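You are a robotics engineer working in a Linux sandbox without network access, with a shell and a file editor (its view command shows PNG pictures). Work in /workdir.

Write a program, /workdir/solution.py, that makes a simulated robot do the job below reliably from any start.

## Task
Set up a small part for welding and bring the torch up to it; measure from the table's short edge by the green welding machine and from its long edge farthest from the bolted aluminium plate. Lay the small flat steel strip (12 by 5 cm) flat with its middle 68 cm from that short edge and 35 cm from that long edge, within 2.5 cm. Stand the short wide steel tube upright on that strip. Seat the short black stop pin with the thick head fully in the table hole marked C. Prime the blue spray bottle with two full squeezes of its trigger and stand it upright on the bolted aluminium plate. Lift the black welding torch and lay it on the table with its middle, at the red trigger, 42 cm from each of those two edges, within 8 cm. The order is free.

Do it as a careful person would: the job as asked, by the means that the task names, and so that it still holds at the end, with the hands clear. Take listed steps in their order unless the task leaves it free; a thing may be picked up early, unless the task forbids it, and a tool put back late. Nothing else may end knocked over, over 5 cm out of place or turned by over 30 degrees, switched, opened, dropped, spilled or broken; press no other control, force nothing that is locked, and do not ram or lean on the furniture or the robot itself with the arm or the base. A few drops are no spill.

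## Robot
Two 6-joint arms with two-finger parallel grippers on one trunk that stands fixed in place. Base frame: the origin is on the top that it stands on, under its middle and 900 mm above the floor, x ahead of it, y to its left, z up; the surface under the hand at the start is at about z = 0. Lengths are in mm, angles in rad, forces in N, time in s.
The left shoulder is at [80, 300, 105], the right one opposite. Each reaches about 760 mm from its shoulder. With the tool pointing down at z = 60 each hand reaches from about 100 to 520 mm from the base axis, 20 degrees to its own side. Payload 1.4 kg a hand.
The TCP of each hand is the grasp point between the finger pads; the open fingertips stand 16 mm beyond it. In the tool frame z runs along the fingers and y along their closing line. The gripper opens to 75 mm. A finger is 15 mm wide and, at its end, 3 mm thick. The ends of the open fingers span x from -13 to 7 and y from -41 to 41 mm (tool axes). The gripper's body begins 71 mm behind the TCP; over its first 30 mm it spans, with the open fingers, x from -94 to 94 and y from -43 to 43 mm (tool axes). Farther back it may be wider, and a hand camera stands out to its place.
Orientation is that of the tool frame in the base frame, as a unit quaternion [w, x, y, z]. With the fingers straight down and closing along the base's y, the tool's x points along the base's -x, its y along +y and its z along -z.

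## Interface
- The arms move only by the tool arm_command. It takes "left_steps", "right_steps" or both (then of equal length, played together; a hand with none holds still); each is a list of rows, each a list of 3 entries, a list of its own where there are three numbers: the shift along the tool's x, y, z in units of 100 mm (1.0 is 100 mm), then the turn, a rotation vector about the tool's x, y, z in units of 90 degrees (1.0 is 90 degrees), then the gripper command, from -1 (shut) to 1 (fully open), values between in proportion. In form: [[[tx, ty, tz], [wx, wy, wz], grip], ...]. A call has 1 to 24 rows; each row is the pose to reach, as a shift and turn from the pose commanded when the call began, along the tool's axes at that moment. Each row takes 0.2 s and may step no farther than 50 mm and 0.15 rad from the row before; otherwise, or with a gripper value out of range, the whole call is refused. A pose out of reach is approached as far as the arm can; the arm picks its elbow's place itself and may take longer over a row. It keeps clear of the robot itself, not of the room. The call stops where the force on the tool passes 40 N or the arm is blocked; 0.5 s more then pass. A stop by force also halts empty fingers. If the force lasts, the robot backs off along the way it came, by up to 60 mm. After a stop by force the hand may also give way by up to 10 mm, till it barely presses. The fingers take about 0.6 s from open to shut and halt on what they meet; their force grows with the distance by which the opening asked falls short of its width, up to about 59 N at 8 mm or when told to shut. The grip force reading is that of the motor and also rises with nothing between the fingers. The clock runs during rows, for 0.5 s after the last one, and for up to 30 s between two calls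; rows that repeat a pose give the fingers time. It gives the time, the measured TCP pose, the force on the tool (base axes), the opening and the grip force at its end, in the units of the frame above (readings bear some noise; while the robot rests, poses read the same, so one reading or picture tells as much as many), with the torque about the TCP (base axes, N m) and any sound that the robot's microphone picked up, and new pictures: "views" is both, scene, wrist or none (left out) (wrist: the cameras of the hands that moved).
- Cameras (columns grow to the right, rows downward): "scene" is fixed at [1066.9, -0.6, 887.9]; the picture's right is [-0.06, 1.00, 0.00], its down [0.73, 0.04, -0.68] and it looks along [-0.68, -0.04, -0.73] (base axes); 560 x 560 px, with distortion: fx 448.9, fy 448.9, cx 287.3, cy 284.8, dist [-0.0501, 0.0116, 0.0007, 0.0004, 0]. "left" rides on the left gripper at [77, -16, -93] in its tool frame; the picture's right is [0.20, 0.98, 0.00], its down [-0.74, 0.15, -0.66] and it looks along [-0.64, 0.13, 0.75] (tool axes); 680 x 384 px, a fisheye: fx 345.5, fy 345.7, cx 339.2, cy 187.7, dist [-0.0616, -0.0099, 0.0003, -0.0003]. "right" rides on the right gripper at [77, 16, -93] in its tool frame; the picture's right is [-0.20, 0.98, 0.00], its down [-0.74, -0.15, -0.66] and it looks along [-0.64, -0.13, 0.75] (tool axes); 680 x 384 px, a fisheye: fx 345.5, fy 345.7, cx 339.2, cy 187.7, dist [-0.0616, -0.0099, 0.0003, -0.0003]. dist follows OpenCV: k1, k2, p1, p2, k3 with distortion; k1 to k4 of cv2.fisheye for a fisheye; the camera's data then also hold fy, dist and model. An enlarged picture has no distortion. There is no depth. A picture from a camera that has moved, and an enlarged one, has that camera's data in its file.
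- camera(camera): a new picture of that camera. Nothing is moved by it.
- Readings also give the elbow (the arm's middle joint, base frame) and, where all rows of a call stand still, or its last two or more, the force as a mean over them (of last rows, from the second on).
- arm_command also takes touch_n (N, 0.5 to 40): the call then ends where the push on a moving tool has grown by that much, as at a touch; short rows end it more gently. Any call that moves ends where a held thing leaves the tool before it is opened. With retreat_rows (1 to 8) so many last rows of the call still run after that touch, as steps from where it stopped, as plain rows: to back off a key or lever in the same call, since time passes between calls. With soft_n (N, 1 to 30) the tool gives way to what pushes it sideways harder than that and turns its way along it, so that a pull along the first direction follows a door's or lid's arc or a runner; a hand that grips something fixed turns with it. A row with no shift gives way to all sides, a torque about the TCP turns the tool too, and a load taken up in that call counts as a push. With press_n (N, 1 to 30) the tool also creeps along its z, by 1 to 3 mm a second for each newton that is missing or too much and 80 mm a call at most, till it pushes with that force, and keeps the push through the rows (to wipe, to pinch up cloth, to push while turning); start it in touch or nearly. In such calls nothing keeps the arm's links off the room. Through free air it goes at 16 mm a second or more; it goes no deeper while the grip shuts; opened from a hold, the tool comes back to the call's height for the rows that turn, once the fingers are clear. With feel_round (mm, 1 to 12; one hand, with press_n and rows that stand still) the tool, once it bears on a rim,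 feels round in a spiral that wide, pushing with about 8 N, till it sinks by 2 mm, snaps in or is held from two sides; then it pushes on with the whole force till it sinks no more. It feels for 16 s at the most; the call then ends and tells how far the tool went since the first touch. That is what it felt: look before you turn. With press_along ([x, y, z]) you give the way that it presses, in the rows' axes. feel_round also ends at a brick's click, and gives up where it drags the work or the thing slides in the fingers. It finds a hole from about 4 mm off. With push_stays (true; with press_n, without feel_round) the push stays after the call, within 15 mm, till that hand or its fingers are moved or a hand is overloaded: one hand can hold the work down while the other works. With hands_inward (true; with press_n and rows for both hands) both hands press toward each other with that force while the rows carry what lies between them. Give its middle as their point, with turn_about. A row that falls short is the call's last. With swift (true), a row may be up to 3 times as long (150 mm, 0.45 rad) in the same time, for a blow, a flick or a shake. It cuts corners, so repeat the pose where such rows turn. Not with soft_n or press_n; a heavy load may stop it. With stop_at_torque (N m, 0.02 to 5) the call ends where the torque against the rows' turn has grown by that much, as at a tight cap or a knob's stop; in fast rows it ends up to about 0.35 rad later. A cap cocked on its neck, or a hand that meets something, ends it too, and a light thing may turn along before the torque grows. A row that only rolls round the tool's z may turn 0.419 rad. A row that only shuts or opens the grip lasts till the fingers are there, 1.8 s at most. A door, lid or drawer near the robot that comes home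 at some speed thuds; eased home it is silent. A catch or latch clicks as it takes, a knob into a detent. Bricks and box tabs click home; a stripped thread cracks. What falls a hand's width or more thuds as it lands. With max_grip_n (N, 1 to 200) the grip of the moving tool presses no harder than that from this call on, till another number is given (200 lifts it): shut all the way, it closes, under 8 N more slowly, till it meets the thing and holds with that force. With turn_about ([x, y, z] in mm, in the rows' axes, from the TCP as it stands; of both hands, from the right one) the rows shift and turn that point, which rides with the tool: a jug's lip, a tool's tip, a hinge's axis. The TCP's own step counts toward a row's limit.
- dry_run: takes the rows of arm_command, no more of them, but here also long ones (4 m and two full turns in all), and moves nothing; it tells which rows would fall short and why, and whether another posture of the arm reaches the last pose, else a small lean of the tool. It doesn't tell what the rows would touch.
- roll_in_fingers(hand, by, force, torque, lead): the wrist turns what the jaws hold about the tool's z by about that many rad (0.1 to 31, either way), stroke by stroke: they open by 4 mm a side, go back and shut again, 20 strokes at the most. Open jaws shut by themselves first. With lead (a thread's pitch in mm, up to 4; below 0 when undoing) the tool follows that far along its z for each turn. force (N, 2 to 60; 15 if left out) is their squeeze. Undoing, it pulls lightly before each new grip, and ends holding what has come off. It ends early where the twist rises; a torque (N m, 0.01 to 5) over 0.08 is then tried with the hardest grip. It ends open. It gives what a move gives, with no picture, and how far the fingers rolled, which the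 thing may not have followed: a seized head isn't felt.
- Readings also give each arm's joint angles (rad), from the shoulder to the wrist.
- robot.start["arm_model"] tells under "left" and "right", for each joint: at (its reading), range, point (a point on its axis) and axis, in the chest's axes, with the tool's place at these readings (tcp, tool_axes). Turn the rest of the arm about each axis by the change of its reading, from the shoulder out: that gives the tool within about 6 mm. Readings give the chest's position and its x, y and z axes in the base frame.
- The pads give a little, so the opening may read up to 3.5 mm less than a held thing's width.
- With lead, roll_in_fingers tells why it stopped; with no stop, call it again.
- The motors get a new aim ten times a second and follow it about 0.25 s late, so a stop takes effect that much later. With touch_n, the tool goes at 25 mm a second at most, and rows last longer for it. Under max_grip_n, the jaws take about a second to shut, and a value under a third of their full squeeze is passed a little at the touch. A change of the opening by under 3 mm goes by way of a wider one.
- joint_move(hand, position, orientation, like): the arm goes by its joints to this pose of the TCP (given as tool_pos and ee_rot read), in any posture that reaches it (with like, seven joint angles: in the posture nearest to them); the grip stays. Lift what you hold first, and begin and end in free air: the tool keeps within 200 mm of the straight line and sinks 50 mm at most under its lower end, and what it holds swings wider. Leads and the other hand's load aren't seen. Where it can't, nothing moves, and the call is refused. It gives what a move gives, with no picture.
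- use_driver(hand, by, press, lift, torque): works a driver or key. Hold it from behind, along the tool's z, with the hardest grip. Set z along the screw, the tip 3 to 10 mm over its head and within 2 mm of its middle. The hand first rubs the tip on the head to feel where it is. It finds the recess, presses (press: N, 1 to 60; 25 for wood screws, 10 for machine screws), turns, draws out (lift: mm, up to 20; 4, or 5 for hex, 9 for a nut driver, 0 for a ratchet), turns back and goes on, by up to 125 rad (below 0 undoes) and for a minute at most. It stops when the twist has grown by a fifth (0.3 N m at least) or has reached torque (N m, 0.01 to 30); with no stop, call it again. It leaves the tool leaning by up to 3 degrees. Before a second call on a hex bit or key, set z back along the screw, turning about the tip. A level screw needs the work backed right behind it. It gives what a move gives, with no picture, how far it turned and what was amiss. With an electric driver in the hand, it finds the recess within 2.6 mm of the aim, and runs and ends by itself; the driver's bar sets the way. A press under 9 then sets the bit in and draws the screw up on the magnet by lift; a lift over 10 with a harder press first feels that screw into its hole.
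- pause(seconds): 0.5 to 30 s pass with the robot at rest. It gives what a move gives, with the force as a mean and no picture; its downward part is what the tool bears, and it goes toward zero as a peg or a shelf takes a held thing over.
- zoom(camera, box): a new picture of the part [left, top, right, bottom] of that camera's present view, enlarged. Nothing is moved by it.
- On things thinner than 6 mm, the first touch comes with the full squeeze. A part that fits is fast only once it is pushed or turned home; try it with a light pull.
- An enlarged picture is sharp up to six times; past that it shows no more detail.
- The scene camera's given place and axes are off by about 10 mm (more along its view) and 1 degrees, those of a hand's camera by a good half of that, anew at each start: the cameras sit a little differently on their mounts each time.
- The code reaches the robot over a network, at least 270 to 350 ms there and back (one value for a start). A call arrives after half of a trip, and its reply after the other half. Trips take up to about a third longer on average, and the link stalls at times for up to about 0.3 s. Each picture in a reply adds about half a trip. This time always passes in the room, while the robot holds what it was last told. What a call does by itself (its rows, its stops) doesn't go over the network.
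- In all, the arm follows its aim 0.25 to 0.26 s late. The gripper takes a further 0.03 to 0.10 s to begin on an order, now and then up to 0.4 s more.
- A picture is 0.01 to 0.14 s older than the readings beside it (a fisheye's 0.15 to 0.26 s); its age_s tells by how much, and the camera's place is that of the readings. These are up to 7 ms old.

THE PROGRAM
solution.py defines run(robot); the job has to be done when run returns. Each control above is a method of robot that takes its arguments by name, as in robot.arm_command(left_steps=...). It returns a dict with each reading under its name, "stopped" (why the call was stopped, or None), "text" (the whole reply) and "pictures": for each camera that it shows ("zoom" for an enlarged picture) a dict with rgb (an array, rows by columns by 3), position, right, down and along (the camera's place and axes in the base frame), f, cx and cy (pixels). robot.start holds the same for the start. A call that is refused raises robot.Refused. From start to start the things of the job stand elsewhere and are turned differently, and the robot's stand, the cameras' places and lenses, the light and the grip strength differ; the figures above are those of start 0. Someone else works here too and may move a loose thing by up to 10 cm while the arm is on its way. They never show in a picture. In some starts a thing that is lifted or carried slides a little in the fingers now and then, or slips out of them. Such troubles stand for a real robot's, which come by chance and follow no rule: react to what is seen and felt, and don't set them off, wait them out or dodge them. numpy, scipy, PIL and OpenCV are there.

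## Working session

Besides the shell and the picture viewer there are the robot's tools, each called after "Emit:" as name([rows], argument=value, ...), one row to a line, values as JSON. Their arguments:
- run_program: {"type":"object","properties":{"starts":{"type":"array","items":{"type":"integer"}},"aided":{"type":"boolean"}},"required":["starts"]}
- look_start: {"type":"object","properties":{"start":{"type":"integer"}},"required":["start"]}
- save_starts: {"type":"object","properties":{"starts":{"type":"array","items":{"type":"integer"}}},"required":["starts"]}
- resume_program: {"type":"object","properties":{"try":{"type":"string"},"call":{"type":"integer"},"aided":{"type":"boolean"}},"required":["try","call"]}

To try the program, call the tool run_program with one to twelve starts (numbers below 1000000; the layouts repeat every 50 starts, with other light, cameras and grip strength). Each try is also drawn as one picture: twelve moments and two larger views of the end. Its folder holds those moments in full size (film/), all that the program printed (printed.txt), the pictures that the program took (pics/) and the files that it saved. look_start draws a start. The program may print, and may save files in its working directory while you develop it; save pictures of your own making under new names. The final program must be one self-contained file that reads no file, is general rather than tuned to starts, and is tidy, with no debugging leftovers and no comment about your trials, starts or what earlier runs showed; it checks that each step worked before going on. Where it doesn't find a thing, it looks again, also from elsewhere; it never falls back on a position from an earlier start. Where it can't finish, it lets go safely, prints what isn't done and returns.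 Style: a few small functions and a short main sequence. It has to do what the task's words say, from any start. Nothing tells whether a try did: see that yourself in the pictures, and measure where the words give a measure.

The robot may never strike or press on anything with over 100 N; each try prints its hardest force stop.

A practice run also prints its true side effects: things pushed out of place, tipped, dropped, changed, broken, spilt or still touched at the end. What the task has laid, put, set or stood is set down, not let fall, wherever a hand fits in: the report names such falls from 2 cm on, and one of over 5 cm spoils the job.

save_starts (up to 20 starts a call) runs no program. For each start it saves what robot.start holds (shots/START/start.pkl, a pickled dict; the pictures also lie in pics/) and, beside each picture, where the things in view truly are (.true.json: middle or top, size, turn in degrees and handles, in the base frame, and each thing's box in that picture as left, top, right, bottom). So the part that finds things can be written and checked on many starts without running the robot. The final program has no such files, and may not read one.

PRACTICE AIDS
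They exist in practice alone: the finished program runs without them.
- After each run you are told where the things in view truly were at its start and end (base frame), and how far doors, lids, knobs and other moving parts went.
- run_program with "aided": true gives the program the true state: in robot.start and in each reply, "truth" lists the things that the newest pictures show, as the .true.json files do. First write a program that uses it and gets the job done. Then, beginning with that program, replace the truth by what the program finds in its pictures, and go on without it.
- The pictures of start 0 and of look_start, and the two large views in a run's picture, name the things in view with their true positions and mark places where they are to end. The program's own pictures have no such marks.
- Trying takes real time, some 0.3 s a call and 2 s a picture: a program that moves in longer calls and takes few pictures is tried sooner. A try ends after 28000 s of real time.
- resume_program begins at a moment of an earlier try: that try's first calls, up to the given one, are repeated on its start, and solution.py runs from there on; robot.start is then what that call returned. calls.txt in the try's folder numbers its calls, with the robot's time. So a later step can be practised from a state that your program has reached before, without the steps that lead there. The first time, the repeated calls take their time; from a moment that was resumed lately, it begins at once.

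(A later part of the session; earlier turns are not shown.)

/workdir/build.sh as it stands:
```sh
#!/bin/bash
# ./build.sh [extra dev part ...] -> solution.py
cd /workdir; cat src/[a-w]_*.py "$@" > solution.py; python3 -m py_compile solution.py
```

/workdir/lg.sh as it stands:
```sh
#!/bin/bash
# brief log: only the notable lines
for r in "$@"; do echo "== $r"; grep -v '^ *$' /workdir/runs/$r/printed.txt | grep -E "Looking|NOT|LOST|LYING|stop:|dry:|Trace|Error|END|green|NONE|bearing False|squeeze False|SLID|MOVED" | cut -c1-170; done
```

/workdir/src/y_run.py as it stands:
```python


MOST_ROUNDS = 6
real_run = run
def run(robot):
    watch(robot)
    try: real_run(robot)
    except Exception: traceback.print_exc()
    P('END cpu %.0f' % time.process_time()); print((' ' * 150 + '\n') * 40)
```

View /workdir/runs/037_start38/film.png

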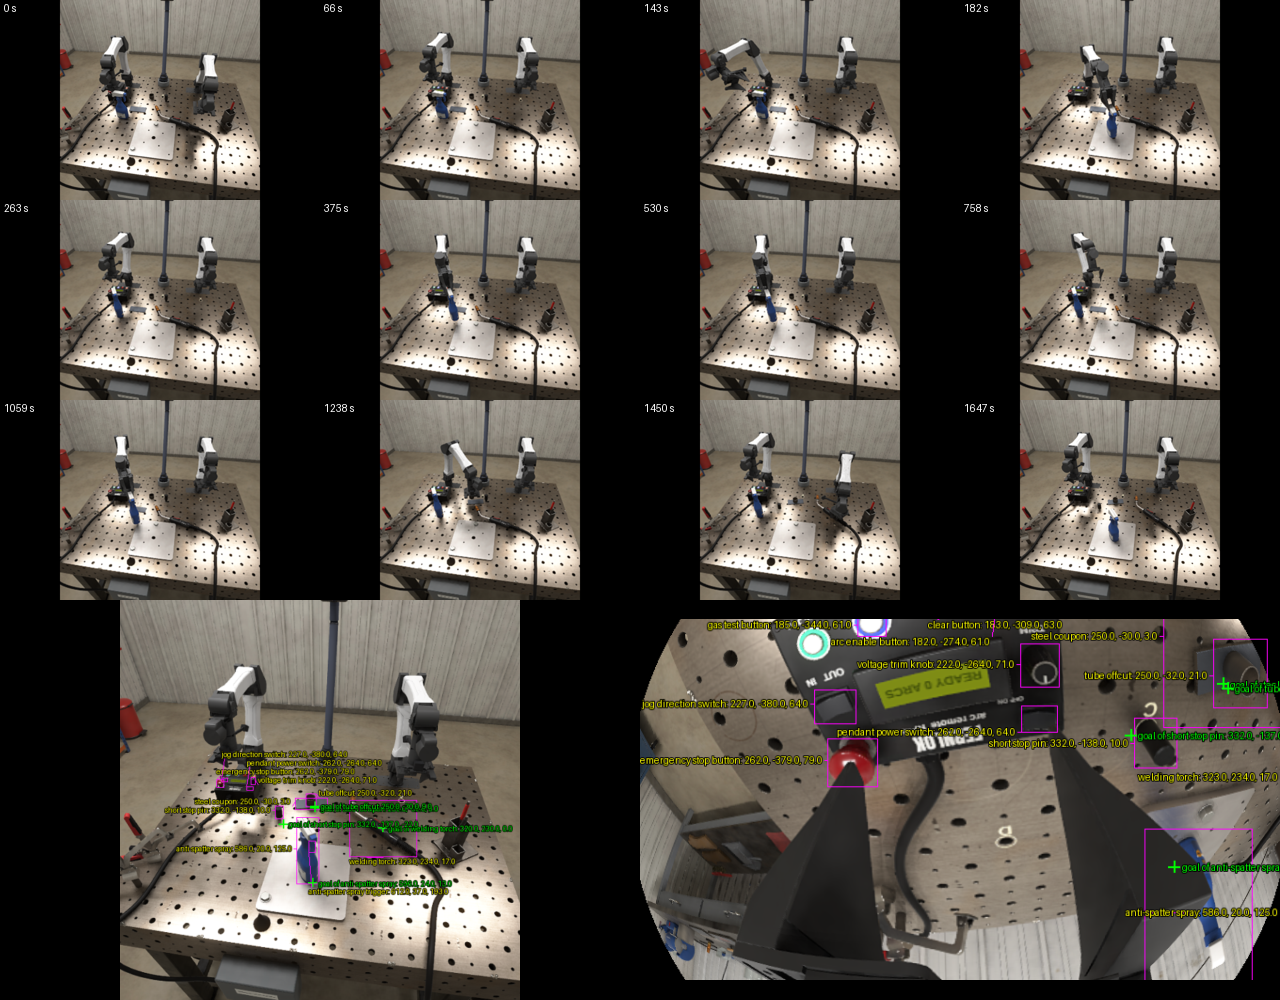

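```bash
cd /workdir
ls runs/037_start38 | head; head -c 1500 runs/037_start38/calls.txt; grep -n "press_n" runs/037_start38/calls.txt | cut -c1-200 | head -30; cat src/x_debug.py
```

```text
calls.txt
film
film.png
pics
printed.txt
solution.py
1 10.4 s zoom
2 11.0 s zoom
3 11.7 s zoom
4 12.2 s camera
5 15.4 s camera
6 39.4 s arm_command
7 41.9 s arm_command
8 42.2 s zoom
9 42.8 s zoom
10 43.3 s zoom
11 43.8 s camera
12 46.9 s camera
13 54.3 s arm_command
14 54.6 s camera
15 60.0 s arm_command
16 60.3 s camera
17 65.8 s arm_command
18 68.0 s arm_command
19 70.4 s arm_command
20 70.7 s camera
21 76.7 s arm_command
22 77.0 s camera
23 83.0 s arm_command
24 116.8 s arm_command
25 117.2 s camera
26 123.9 s arm_command
27 127.6 s arm_command
28 127.9 s camera
29 135.1 s arm_command
30 137.9 s dry_run
31 138.3 s dry_run
32 142.3 s arm_command
33 142.6 s camera
34 149.7 s arm_command
35 150.0 s camera
36 151.5 s zoom
37 153.9 s arm_command
38 154.9 s arm_command
39 155.3 s camera
40 156.3 s zoom
41 159.0 s arm_command
42 160.1 s arm_command
43 161.1 s arm_command
44 161.4 s camera
45 162.4 s zoom
46 164.0 s arm_command
47 165.0 s arm_command
48 166.4 s arm_command
49 168.3 s arm_command
50 168.6 s camera
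51 169.8 s zoom
52 178.9 s arm_command
53 182.2 s arm_command
54 182.4 s camera
55 183.9 s zoom
56 192.9 s arm_command
57 194.0 s arm_command
58 195.0 s arm_command
59 197.8 s arm_command
60 199.5 s arm_command
61 199.9 s camera
62 201.1 s zoom
63 205.5 s arm_command
64 208.3 s arm_command
65 208.7 s camera
66 209.8 s zoom
67 218.3 s arm_command
68 221.1 s arm_command
69 222.9 s arm_command
70 224.9 s arm_command
71 226.0 s arm_command
72 226.3 s camera
73 227.5 s zoom
74 228.9 s arm_command
75 229.9 s arm_command
76 230.2

# ================= development only
import pickle, time, traceback, functools
np.set_printoptions(precision=1, suppress=True, linewidth=200)
NAMES = dict(strip='steel coupon', tube='tube offcut', pin='short stop pin', bottle='anti-spatter spray', torch='welding torch', pendant='control pendant', plate='aluminium adapter plate')
class D: was = set(); truth = {}; fresh = {}; n = 0; log = []; last = None; cell = None; G = np.eye(4); t = 0; where = []
def gd(a, b):
    g = gap(a, b); return np.r_[g[:3], np.degrees(g[3:])]
def watch(robot):
    def take(r):
        D.fresh = {t['name']: t for t in r.get('truth') or []}
        for short, name in NAMES.items():
            if name in D.fresh and name in D.truth and 'centre' in D.fresh[name]:
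                d = np.subtract(D.fresh[name]['centre'], D.truth[name]['centre']); held = D.cell and any(h.load and h.load.name == short for h in D.cell.hands)
                if length(d) > 7 and not held and short not in D.was: print('#%d MOVED' % D.n, short, d, 'tilt', D.fresh[name].get('tilt'), D.where)
                D.was.add(short) if held else D.was.discard(short)
        D.truth.update(D.fresh); D.last = r; D.t = r.get('t', D.t)
    take(robot.start)
    for name in ('arm_command', 'camera', 'zoom', 'pause', 'dry_run'):
        def call(_f=getattr(robot, name), _name=name, **kw):
            r = _f(**kw); D.n += 1; take(r)
            for c, p in (r.get('pictures') or {}).items(): p['call'] = D.n
            if _name == 'dry_run' and 'short' in r['text']: print('   #%d dry:' % D.n, r['text'][:130])
            if _name == 'arm_command':
                if r['stopped'] or any('out of reach' in k for k in r): print('   #%d stop:' % D.n, str(r['stopped'])[:70], [(k, r[k]) for k in r if 'reach' in k])
                for k in r:
                    if 'sound' in k or 'heard' in k or 'feel' in k or 'felt' in k: print('   #%d' % D.n, k, r[k])
            return r
        setattr(robot, name, call)
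def true_pose(name):
    t = D.truth.get(NAMES[name])
    if not t: return None
    c = np.array(t.get('centre', t.get('top'))); yaw = np.radians(t['yaw'])
    if name == 'strip': F = upright(c[0], c[1], c[2] - 3, yaw + np.pi / 2)
    if name == 'tube': F = upright(c[0], c[1], c[2] - 15)
    if name == 'pin': F = upright(c[0], c[1], c[2] - 32)
    if name == 'bottle': F = upright(c[0], c[1], c[2] - 112.5, yaw + np.pi) @ pose((-8.5, 0, 0))
    if name == 'torch': F = upright(c[0], c[1], c[2] - 17, yaw + np.radians(135)) @ upright(-64.4, 31.6, 0, -0.014)
    if name == 'pendant': F = upright(c[0] - 11, c[1], 0, yaw + np.pi / 2)
    if name == 'plate': F = upright(c[0] - 10, c[1] - 9, 0)
    return D.G @ F
def off(thing, frame=None):
    T = true_pose(thing.name); frame = thing.pose if frame is None else frame
    if T is None or frame is None: return 'no truth'
    y = (yaw_of(frame) - yaw_of(T) + thing.period / 2) % thing.period - thing.period / 2 if thing.period else 0
    return '%s yaw %.1f tilt %s%s' % (carry(frame, thing.middle) - carry(T, thing.middle), np.degrees(y), D.truth[NAMES[thing.name]].get('tilt'), '' if NAMES[thing.name] in D.fresh else ' (old)')
def anchor(cell):
    D.cell = cell
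    if 'welding table' in D.truth:
        C = np.array([331.8, -187.4 + D.truth['welding table']['top'][1] + 10, 0])
        nodes = [PITCH * np.array([i, j, 0]) for i in range(-20, 20) for j in range(-20, 20) if (i + j) % 2 == 0]
        D.G = pose(min(nodes, key=lambda n: length(n - C - cell.origin)) - C); D.dy = C[1] + 187.4
        print('origin error', cell.origin - D.G[:3, 3])
def after(owner, name, say):
    f = getattr(owner, name) if isinstance(owner, type) else owner[name]
    @functools.wraps(f)
    def g(*a, **k):
        D.where.append(name)
        try: r = f(*a, **k)
        finally: D.where.pop()
        say(r, *a, **k); return r
    setattr(owner, name, g) if isinstance(owner, type) else owner.__setitem__(name, g)
def keep(view, cell, *a):
    D.views = D.views[-3:] + [view]
    D.log.append(dict(call=D.n, where=list(D.where), pose=view.pose, cover=cv2.imencode('.png', view.cover.astype(np.uint16))[1], reg=view.doubt is not None, G=D.G, truth=dict(D.truth), fresh=list(D.fresh),
                      hand=getattr(a[0], 'name', None), origin=cell.origin, things={n: t.pose for n, t in cell.things.items()},
                      hands={h.name: dict(tool=h.tool(), opening=h.opening, load=h.load and h.load.name, hold=h.hold, n=len(h.sightings), errors=h.errors, joints=h.joints, foot=h.foot, mount=h.mount) for h in cell.hands}))
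    pickle.dump(D.log, open('log.pkl', 'wb'))
after(Cell, 'hand_view', keep); after(Cell, 'scene_view', keep)
def P(*a): print('#%d %.0fs' % (D.n, D.t), *a, flush=True)
def say_grip(r, cell, thing, ends):
    if 'movable_if' in D.where: return
    if r is None: return P('grip', thing.name, 'NONE')
    hand, grip, tool = r; T = thing.pose @ tool; z = T[:3, 2]; m = end_worths(cell, hand, thing, tool, grip.opening, ends, room_at(cell, thing, ends)); end = ends[m.argmax()]
    P('grip', thing.name, hand.name, 'w', grip.width, 'o', grip.opening, 'heading %.0f lean %.2f' % (np.degrees(yaw_of(T[:, [1, 0]]) - np.pi / 2), np.arccos(min(1, -z[2]))),
      'margin %.0f' % worth(cell, hand, (thing.pose @ grip.skew @ tool)[None], grip.opening)[0], 'end', carry(inv(D.G), end[:3, 3]), '%.0f worth %.0f' % (np.degrees(yaw_of(end)), m.max()))
def say_spot(r, cell, thing, views, *a):
    P(D.where[-1:], thing.name, 'found' if r else 'LOST', '' if thing.pose is None else '%.2f %s%s' % (support(thing, thing.pose, unhidden(cell, thing, views)), off(thing), '' if thing.stands() else ' LYING'), 'searched' * D.searched); D.searched = 0
def say_held(r, cell, hand):
    h = inv(hand.hold); P('held', hand.load.name, hand.opening, '%.2f' % support(hand.load, hand.held(), D.views[-2:]), off(hand.load, hand.held()), 'est tilt %.1f' % np.degrees(np.arccos(min(1, hand.held()[2, 2]))), 'tcp', h[:3, 3])
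def say_survey(r, cell, *a):
    P('survey: plate', off(cell.things['plate']), 'C', None if cell.hole_c is None else carry(inv(D.G), cell.hole_c) - (331.8, -187.4 + D.dy, 0), 'welder', cell.welder_side,
      cell.measurable() and carry(inv(D.G), measured(cell, *STRIP_PLACE)) - (250, -80 + D.dy, 0), 'cpu %.0f' % time.process_time())
G_ = globals(); D.searched = 0; D.views = []; D.dy = 0
after(G_, 'choose_grip', say_grip)
after(G_, 'route', lambda r, *a: len(r) > 1 and P('route via', len(r) - 1))
after(G_, 'search', lambda *a: setattr(D, 'searched', 1))
after(G_, 'spot', say_spot); after(G_, 'locate_held', say_held); after(G_, 'look_over', say_survey); after(G_, 'survey', lambda *a: None)
after(G_, 'take_bearing', lambda r, c, t, h, near, far: P('took bearing', r, gap(near.pose, h.tool() @ nudged(h.mount, h.errors[15:]))[:3]))
for n_ in ('locate', 'put_down', 'learn_near', 'find_welder', 'movable_if'): after(G_, n_, lambda *a, **k: None)
after(G_, 'squeeze', lambda r, *a: P('squeeze')); after(G_, 'stand_free', lambda r, c, b, *a: P('stands free', off(b)))
after(Hand, 'press', lambda r, h, f, *a: P('pressed', f, h.load and carry(inv(D.G), h.held()[:3, 3]), D.last[h.name + '_contact_force']))
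after(Hand, 'play', lambda r, h, *a, **k: h.asked == 0 and not h.load and P('shut', h.opening))
def say_look(v, h):
    if 'learn_near' in D.where: P('bearing', v.doubt is not None)
after(Hand, 'look', say_look); after(G_, 'green_share', lambda r, v: P('green %.4f' % r))
after(Cell, '__init__', lambda r, cell, robot: anchor(cell))
real_safe = make_safe
def make_safe(cell):
    import sys
    if not isinstance(sys.exc_info()[1], Failed): traceback.print_exc()
    real_safe(cell)
```

```bash
cd /workdir && sed -i 's/MOST_ROUNDS = 6/MOST_ROUNDS = 4/' src/y_run.py && ./build.sh src/x_debug.py src/y_run.py && sed -i 's/MOST_ROUNDS = 4/MOST_ROUNDS = 6/' src/y_run.py
```

```text
(no output)
```

Emit:
run_program(starts=[38,30,31,32], aided=true)

```text
start 38: the program ran to its end; ended at 780 s after 281 calls; force stops 0; side effects: none; picture: runs/038_start38/film.png
truly, at the start (base frame, mm): welding torch middle [404.0, 138.0, 17.0], turned 118.0 degrees; welding table top [300.0, 40.0, 0.0], turned -90.0 degrees; short stop pin middle [230.0, 50.0, 32.0], turned -90.0 degrees; fixture hole marked C top [332.0, -137.0, -22.0], turned -90.0 degrees; steel coupon middle [350.0, -146.0, 3.0], turned 0.0 degrees; tube offcut middle [202.0, -70.0, 15.0], turned 0.0 degrees; anti-spatter spray middle [431.0, -225.0, 112.0], turned -100.0 degrees; anti-spatter spray trigger middle [437.0, -194.0, 180.0], turned to -0.0 degrees (shut 0.0, open 20.0); aluminium adapter plate top [596.0, 24.0, 13.0], turned -90.0 degrees; pendant power switch middle [262.0, -264.0, 64.0], turned to 12.0 degrees (shut -12.0, open 12.0); emergency stop button middle [262.0, -379.0, 79.0], slid to 0.0 (shut 0.0, open 5.0); voltage trim knob middle [222.0, -264.0, 71.0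], turned to -0.0 degrees (shut -90.0, open 90.0); control pendant middle [231.0, -325.0, 33.0], turned -88.0 degrees; jog direction switch middle [227.0, -380.0, 64.0], turned to -12.0 degrees (shut -12.0, open 12.0); clear button middle [183.0, -309.0, 63.0], slid to -0.0 (shut 0.0, open 2.0); arc enable button middle [182.0, -274.0, 61.0], slid to -0.0 (shut 0.0, open 2.0)
truly, at the end (base frame, mm): welding torch middle [404.0, 138.0, 17.0], turned 118.0 degrees; welding table top [300.0, 40.0, 0.0], turned -90.0 degrees; short stop pin middle [230.0, 50.0, 32.0], turned -90.0 degrees; fixture hole marked C top [332.0, -137.0, -22.0], turned -90.0 degrees; steel coupon middle [350.0, -146.0, 3.0], turned 0.0 degrees; tube offcut middle [202.0, -70.0, 15.0], turned 0.0 degrees; anti-spatter spray middle [420.0, -260.0, 112.0], turned -149.0 degrees; anti-spatter spray trigger middle [446.0, -244.0, 180.0], turned to -0.0 degrees (shut 0.0, open 20.0); aluminium adapter plate top [596.0, 24.0, 13.0], turned -90.0 degrees; pendant power switch middle [262.0, -264.0, 64.0], turned to 12.0 degrees (shut -12.0, open 12.0); emergency stop button middle [262.0, -379.0, 79.0], slid to 0.0 (shut 0.0, open 5.0); voltage trim knob middle [222.0, -264.0, 71.0], turned to -0.0 degrees (shut -90.0, open 90.0); low bench clamp pad middle [509.0, -349.0, 88.0], turned to -0.0 degrees (shut -25.0, open 35.0); control pendant middle [231.0, -325.0, 33.0], turned -88.0 degrees; clear button middle [183.0, -309.0, 63.0], slid to -0.0 (shut 0.0, open 2.0); arc enable button middle [182.0, -274.0, 61.0], slid to -0.0 (shut 0.0, open 2.0)
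truly, parts that move: anti-spatter spray trigger turns from 0 (shut) to 20 (open) degrees: -0 at the start, -0 to -0 on the way, -0 at the end; pendant power switch turns from -12 (shut) to 12 (open) degrees: 12 at the start, 12 to 12 on the way, 12 at the end; emergency stop button slides from 0 (shut) to 5 (open) mm: 0 at the start, 0 to 0 on the way, 0 at the end; voltage trim knob turns from -90 (shut) to 90 (open) degrees: -0 at the start, -0 to -0 on the way, -0 at the end; jog direction switch turns from -12 (shut) to 12 (open) degrees: -12 at the start, -12 to -12 on the way, -12 at the end; clear button slides from 0 (shut) to 2 (open) mm: -0 at the start, -0 to -0 on the way, -0 at the end; arc enable button slides from 0 (shut) to 2 (open) mm: -0 at the start, -0 to -0 on the way, -0 at the end; gas test button slides from 0 (shut) to 2 (open) mm: -0 at the start, -0 to -0 on the way, -0 at the end

start 30: the program ran to its end; ended at 827 s after 334 calls; force stops 0; side effects: none; picture: runs/038_start30/film.png
truly, at the start (base frame, mm): welding torch middle [404.0, 138.0, 17.0], turned 118.0 degrees; welding table top [300.0, 40.0, 0.0], turned -90.0 degrees; short stop pin middle [230.0, 50.0, 32.0], turned -90.0 degrees; fixture hole marked C top [332.0, -137.0, -22.0], turned -90.0 degrees; steel coupon middle [319.0, -109.0, 3.0], turned 0.0 degrees; tube offcut middle [198.0, -213.0, 15.0], turned 2.0 degrees; anti-spatter spray middle [442.0, -209.0, 112.0], turned -45.0 degrees; anti-spatter spray trigger middle [420.0, -187.0, 180.0], turned to -0.0 degrees (shut 0.0, open 20.0); aluminium adapter plate top [596.0, 24.0, 13.0], turned -90.0 degrees; pendant power switch middle [262.0, -264.0, 64.0], turned to 12.0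 degrees (shut -12.0, open 12.0); emergency stop button middle [262.0, -379.0, 79.0], slid to 0.0 (shut 0.0, open 5.0); voltage trim knob middle [222.0, -264.0, 71.0], turned to -0.0 degrees (shut -90.0, open 90.0); control pendant middle [231.0, -325.0, 33.0], turned -88.0 degrees; jog direction switch middle [227.0, -380.0, 64.0], turned to -12.0 degrees (shut -12.0, open 12.0); clear button middle [183.0, -309.0, 63.0], slid to -0.0 (shut 0.0, open 2.0); arc enable button middle [182.0, -274.0, 61.0], slid to -0.0 (shut 0.0, open 2.0)
truly, at the end (base frame, mm): welding torch middle [321.0, 234.0, 17.0], turned 96.0 degrees; welding table top [300.0, 40.0, 0.0], turned -90.0 degrees; short stop pin middle [331.0, -138.0, 10.0], turned -32.0 degrees; fixture hole marked C top [332.0, -137.0, -22.0], turned -90.0 degrees; steel coupon middle [250.0, -30.0, 3.0], turned 15.0 degrees; tube offcut middle [250.0, -31.0, 21.0], turned 2.0 degrees; anti-spatter spray middle [572.0, 19.0, 125.0], turned -131.0 degrees; anti-spatter spray trigger middle [593.0, 42.0, 193.0], turned to -0.0 degrees (shut 0.0, open 20.0); aluminium adapter plate top [596.0, 24.0, 13.0], turned -90.0 degrees; pendant power switch middle [262.0, -264.0, 64.0], turned to 12.0 degrees (shut -12.0, open 12.0); emergency stop button middle [262.0, -379.0, 79.0], slid to 0.0 (shut 0.0, open 5.0); voltage trim knob middle [222.0, -264.0, 71.0], turned to -0.0 degrees (shut -90.0, open 90.0); jog direction switch middle [227.0, -380.0, 64.0], turned to -12.0 degrees (shut -12.0, open 12.0); clear button middle [183.0, -309.0, 63.0], slid to -0.0 (shut 0.0, open 2.0); gas test button middle [185.0, -344.0, 61.0], slid to -0.0 (shut 0.0, open 2.0); control pendant middle [231.0, -325.0, 33.0], turned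 -88.0 degrees
truly, parts that move: anti-spatter spray trigger turns from 0 (shut) to 20 (open) degrees: -0 at the start, -0 to 20 on the way, -0 at the end; pendant power switch turns from -12 (shut) to 12 (open) degrees: 12 at the start, 12 to 12 on the way, 12 at the end; emergency stop button slides from 0 (shut) to 5 (open) mm: 0 at the start, 0 to 0 on the way, 0 at the end; voltage trim knob turns from -90 (shut) to 90 (open) degrees: -0 at the start, -0 to -0 on the way, -0 at the end; jog direction switch turns from -12 (shut) to 12 (open) degrees: -12 at the start, -12 to -12 on the way, -12 at the end; clear button slides from 0 (shut) to 2 (open) mm: -0 at the start, -0 to -0 on the way, -0 at the end; arc enable button slides from 0 (shut) to 2 (open) mm: -0 at the start, -0 to -0 on the way, -0 at the end; gas test button slides from 0 (shut) to 2 (open) mm: -0 at the start, -0 to -0 on the way, -0 at the end

start 31: the program ran to its end; ended at 880 s after 341 calls; force stops 0; side effects: none; picture: runs/038_start31/film.png
truly, at the start (base frame, mm): welding torch middle [404.0, 88.0, 17.0], turned 118.0 degrees; welding table top [300.0, -10.0, 0.0], turned -90.0 degrees; short stop pin middle [230.0, 0.0, 32.0], turned -90.0 degrees; fixture hole marked C top [332.0, -187.0, -22.0], turned -90.0 degrees; steel coupon middle [389.0, -183.0, 3.0], turned 0.0 degrees; tube offcut middle [180.0, -160.0, 15.0], turned -90.0 degrees; anti-spatter spray middle [424.0, -338.0, 112.0], turned -102.0 degrees; anti-spatter spray trigger middle [430.0, -308.0, 180.0], turned to -0.0 degrees (shut 0.0, open 20.0); aluminium adapter plate top [596.0, -26.0, 13.0], turned -90.0 degrees; pliers handle middle [420.0, 422.0, 125.0], turned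 to 0.1 degrees (shut 0.0, open 24.0); welding pliers middle [390.0, 430.0, 107.0], turned -13.0 degrees; pendant power switch middle [262.0, -314.0, 64.0], turned to 12.0 degrees (shut -12.0, open 12.0); steel tool stand middle [403.0, 441.0, 59.0], turned -58.0 degrees; voltage trim knob middle [222.0, -314.0, 71.0], turned to -0.0 degrees (shut -90.0, open 90.0); torch nozzle middle [337.0, -53.0, 17.0], turned 118.0 degrees; low bench clamp pad middle [509.0, -399.0, 88.0], turned to -0.0 degrees (shut -25.0, open 35.0)
truly, at the end (base frame, mm): welding torch middle [322.0, 185.0, 17.0], turned 96.0 degrees; welding table top [300.0, -10.0, 0.0], turned -90.0 degrees; short stop pin middle [332.0, -187.0, 10.0], turned -90.0 degrees; fixture hole marked C top [332.0, -187.0, -22.0], turned -90.0 degrees; steel coupon middle [250.0, -80.0, 3.0], turned 15.0 degrees; tube offcut middle [249.0, -81.0, 21.0], turned -90.0 degrees; anti-spatter spray middle [588.0, -33.0, 125.0], turned -150.0 degrees; anti-spatter spray trigger middle [614.0, -17.0, 193.0], turned to -0.0 degrees (shut 0.0, open 20.0); aluminium adapter plate top [596.0, -26.0, 13.0], turned -90.0 degrees; voltage trim knob middle [222.0, -314.0, 71.0], turned to -0.0 degrees (shut -90.0, open 90.0); pendant power switch middle [262.0, -314.0, 64.0], turned to 12.0 degrees (shut -12.0, open 12.0); arc enable button middle [182.0, -324.0, 61.0], slid to -0.0 (shut 0.0, open 2.0); clear button middle [183.0, -359.0, 63.0], slid to -0.0 (shut 0.0, open 2.0); gas test button middle [185.0, -394.0, 61.0], slid to -0.0 (shut 0.0, open 2.0); control pendant middle [231.0, -375.0, 33.0], turned -88.0 degrees; emergency stop button middle [262.0, -429.0, 79.0], slid to 0.0 (shut 0.0, open 5.0)
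truly, parts that move: anti-spatter spray trigger turns from 0 (shut) to 20 (open) degrees: -0 at the start, -0 to 20 on the way, -0 at the end; pliers handle turns from 0 (shut) to 24 (open) degrees: 0.1 at the start, 0.1 to 0.1 on the way, 0.1 at the end; pendant power switch turns from -12 (shut) to 12 (open) degrees: 12 at the start, 12 to 12 on the way, 12 at the end; voltage trim knob turns from -90 (shut) to 90 (open) degrees: -0 at the start, -0 to -0 on the way, -0 at the end; low bench clamp pad turns from -25 (shut) to 35 (open) degrees: -0 at the start, -0 to -0 on the way, -0 at the end; emergency stop button slides from 0 (shut) to 5 (open) mm: 0 at the start, 0 to 0 on the way, 0 at the end; jog direction switch turns from -12 (shut) to 12 (open) degrees: -12 at the start, -12 to -12 on the way, -12 at the end; arc enable button slides from 0 (shut) to 2 (open) mm: -0 at the start, -0 to -0 on the way, -0 at the end

start 32: the program ran to its end; ended at 574 s after 244 calls; force stops 0; side effects: none; picture: runs/038_start32/film.png
truly, at the start (base frame, mm): welding torch middle [404.0, 138.0, 17.0], turned 118.0 degrees; welding table top [300.0, 40.0, 0.0], turned -90.0 degrees; short stop pin middle [230.0, 50.0, 32.0], turned -90.0 degrees; fixture hole marked C top [332.0, -137.0, -22.0], turned -90.0 degrees; steel coupon middle [247.0, -151.0, 3.0], turned 0.0 degrees; tube offcut middle [165.0, -29.0, 15.0], turned -1.0 degrees; anti-spatter spray middle [430.0, -223.0, 112.0], turned 98.0 degrees; anti-spatter spray trigger middle [435.0, -254.0, 180.0], turned to -0.0 degrees (shut 0.0, open 20.0); aluminium adapter plate top [596.0, 24.0, 13.0], turned -90.0 degrees; pendant power switch middle [262.0, -264.0,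 64.0], turned to 12.0 degrees (shut -12.0, open 12.0); emergency stop button middle [262.0, -379.0, 79.0], slid to 0.0 (shut 0.0, open 5.0); voltage trim knob middle [222.0, -264.0, 71.0], turned to -0.0 degrees (shut -90.0, open 90.0); control pendant middle [231.0, -325.0, 33.0], turned -88.0 degrees; jog direction switch middle [227.0, -380.0, 64.0], turned to -12.0 degrees (shut -12.0, open 12.0); clear button middle [183.0, -309.0, 63.0], slid to -0.0 (shut 0.0, open 2.0); arc enable button middle [182.0, -274.0, 61.0], slid to -0.0 (shut 0.0, open 2.0)
truly, at the end (base frame, mm): welding torch middle [321.0, 234.0, 17.0], turned 95.0 degrees; welding table top [300.0, 40.0, 0.0], turned -90.0 degrees; short stop pin middle [332.0, -138.0, 10.0], turned -91.0 degrees; fixture hole marked C top [332.0, -137.0, -22.0], turned -90.0 degrees; steel coupon middle [250.0, -30.0, 3.0], turned 15.0 degrees; tube offcut middle [249.0, -32.0, 21.0], turned -7.0 degrees; anti-spatter spray middle [579.0, -3.0, 125.0], turned 105.0 degrees; anti-spatter spray trigger middle [587.0, -33.0, 193.0], turned to -0.0 degrees (shut 0.0, open 20.0); aluminium adapter plate top [596.0, 24.0, 13.0], turned -90.0 degrees; emergency stop button middle [262.0, -379.0, 79.0], slid to 0.0 (shut 0.0, open 5.0); voltage trim knob middle [222.0, -264.0, 71.0], turned to -0.0 degrees (shut -90.0, open 90.0); pendant power switch middle [262.0, -264.0, 64.0], turned to 12.0 degrees (shut -12.0, open 12.0); jog direction switch middle [227.0, -380.0, 64.0], turned to -12.0 degrees (shut -12.0, open 12.0); clear button middle [183.0, -309.0, 63.0], slid to -0.0 (shut 0.0, open 2.0); gas test button middle [185.0, -344.0, 61.0], slid to -0.0 (shut 0.0, open 2.0); control pendant middle [231.0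, -325.0, 33.0], turned -88.0 degrees
truly, parts that move: anti-spatter spray trigger turns from 0 (shut) to 20 (open) degrees: -0 at the start, -0 to 20 on the way, -0 at the end; pendant power switch turns from -12 (shut) to 12 (open) degrees: 12 at the start, 12 to 12 on the way, 12 at the end; emergency stop button slides from 0 (shut) to 5 (open) mm: 0 at the start, 0 to 0 on the way, 0 at the end; voltage trim knob turns from -90 (shut) to 90 (open) degrees: -0 at the start, -0 to -0 on the way, -0 at the end; jog direction switch turns from -12 (shut) to 12 (open) degrees: -12 at the start, -12 to -12 on the way, -12 at the end; clear button slides from 0 (shut) to 2 (open) mm: -0 at the start, -0 to -0 on the way, -0 at the end; arc enable button slides from 0 (shut) to 2 (open) mm: -0 at the start, -0 to -0 on the way, -0 at the end; gas test button slides from 0 (shut) to 2 (open) mm: -0 at the start, -0 to -0 on the way, -0 at the end
```

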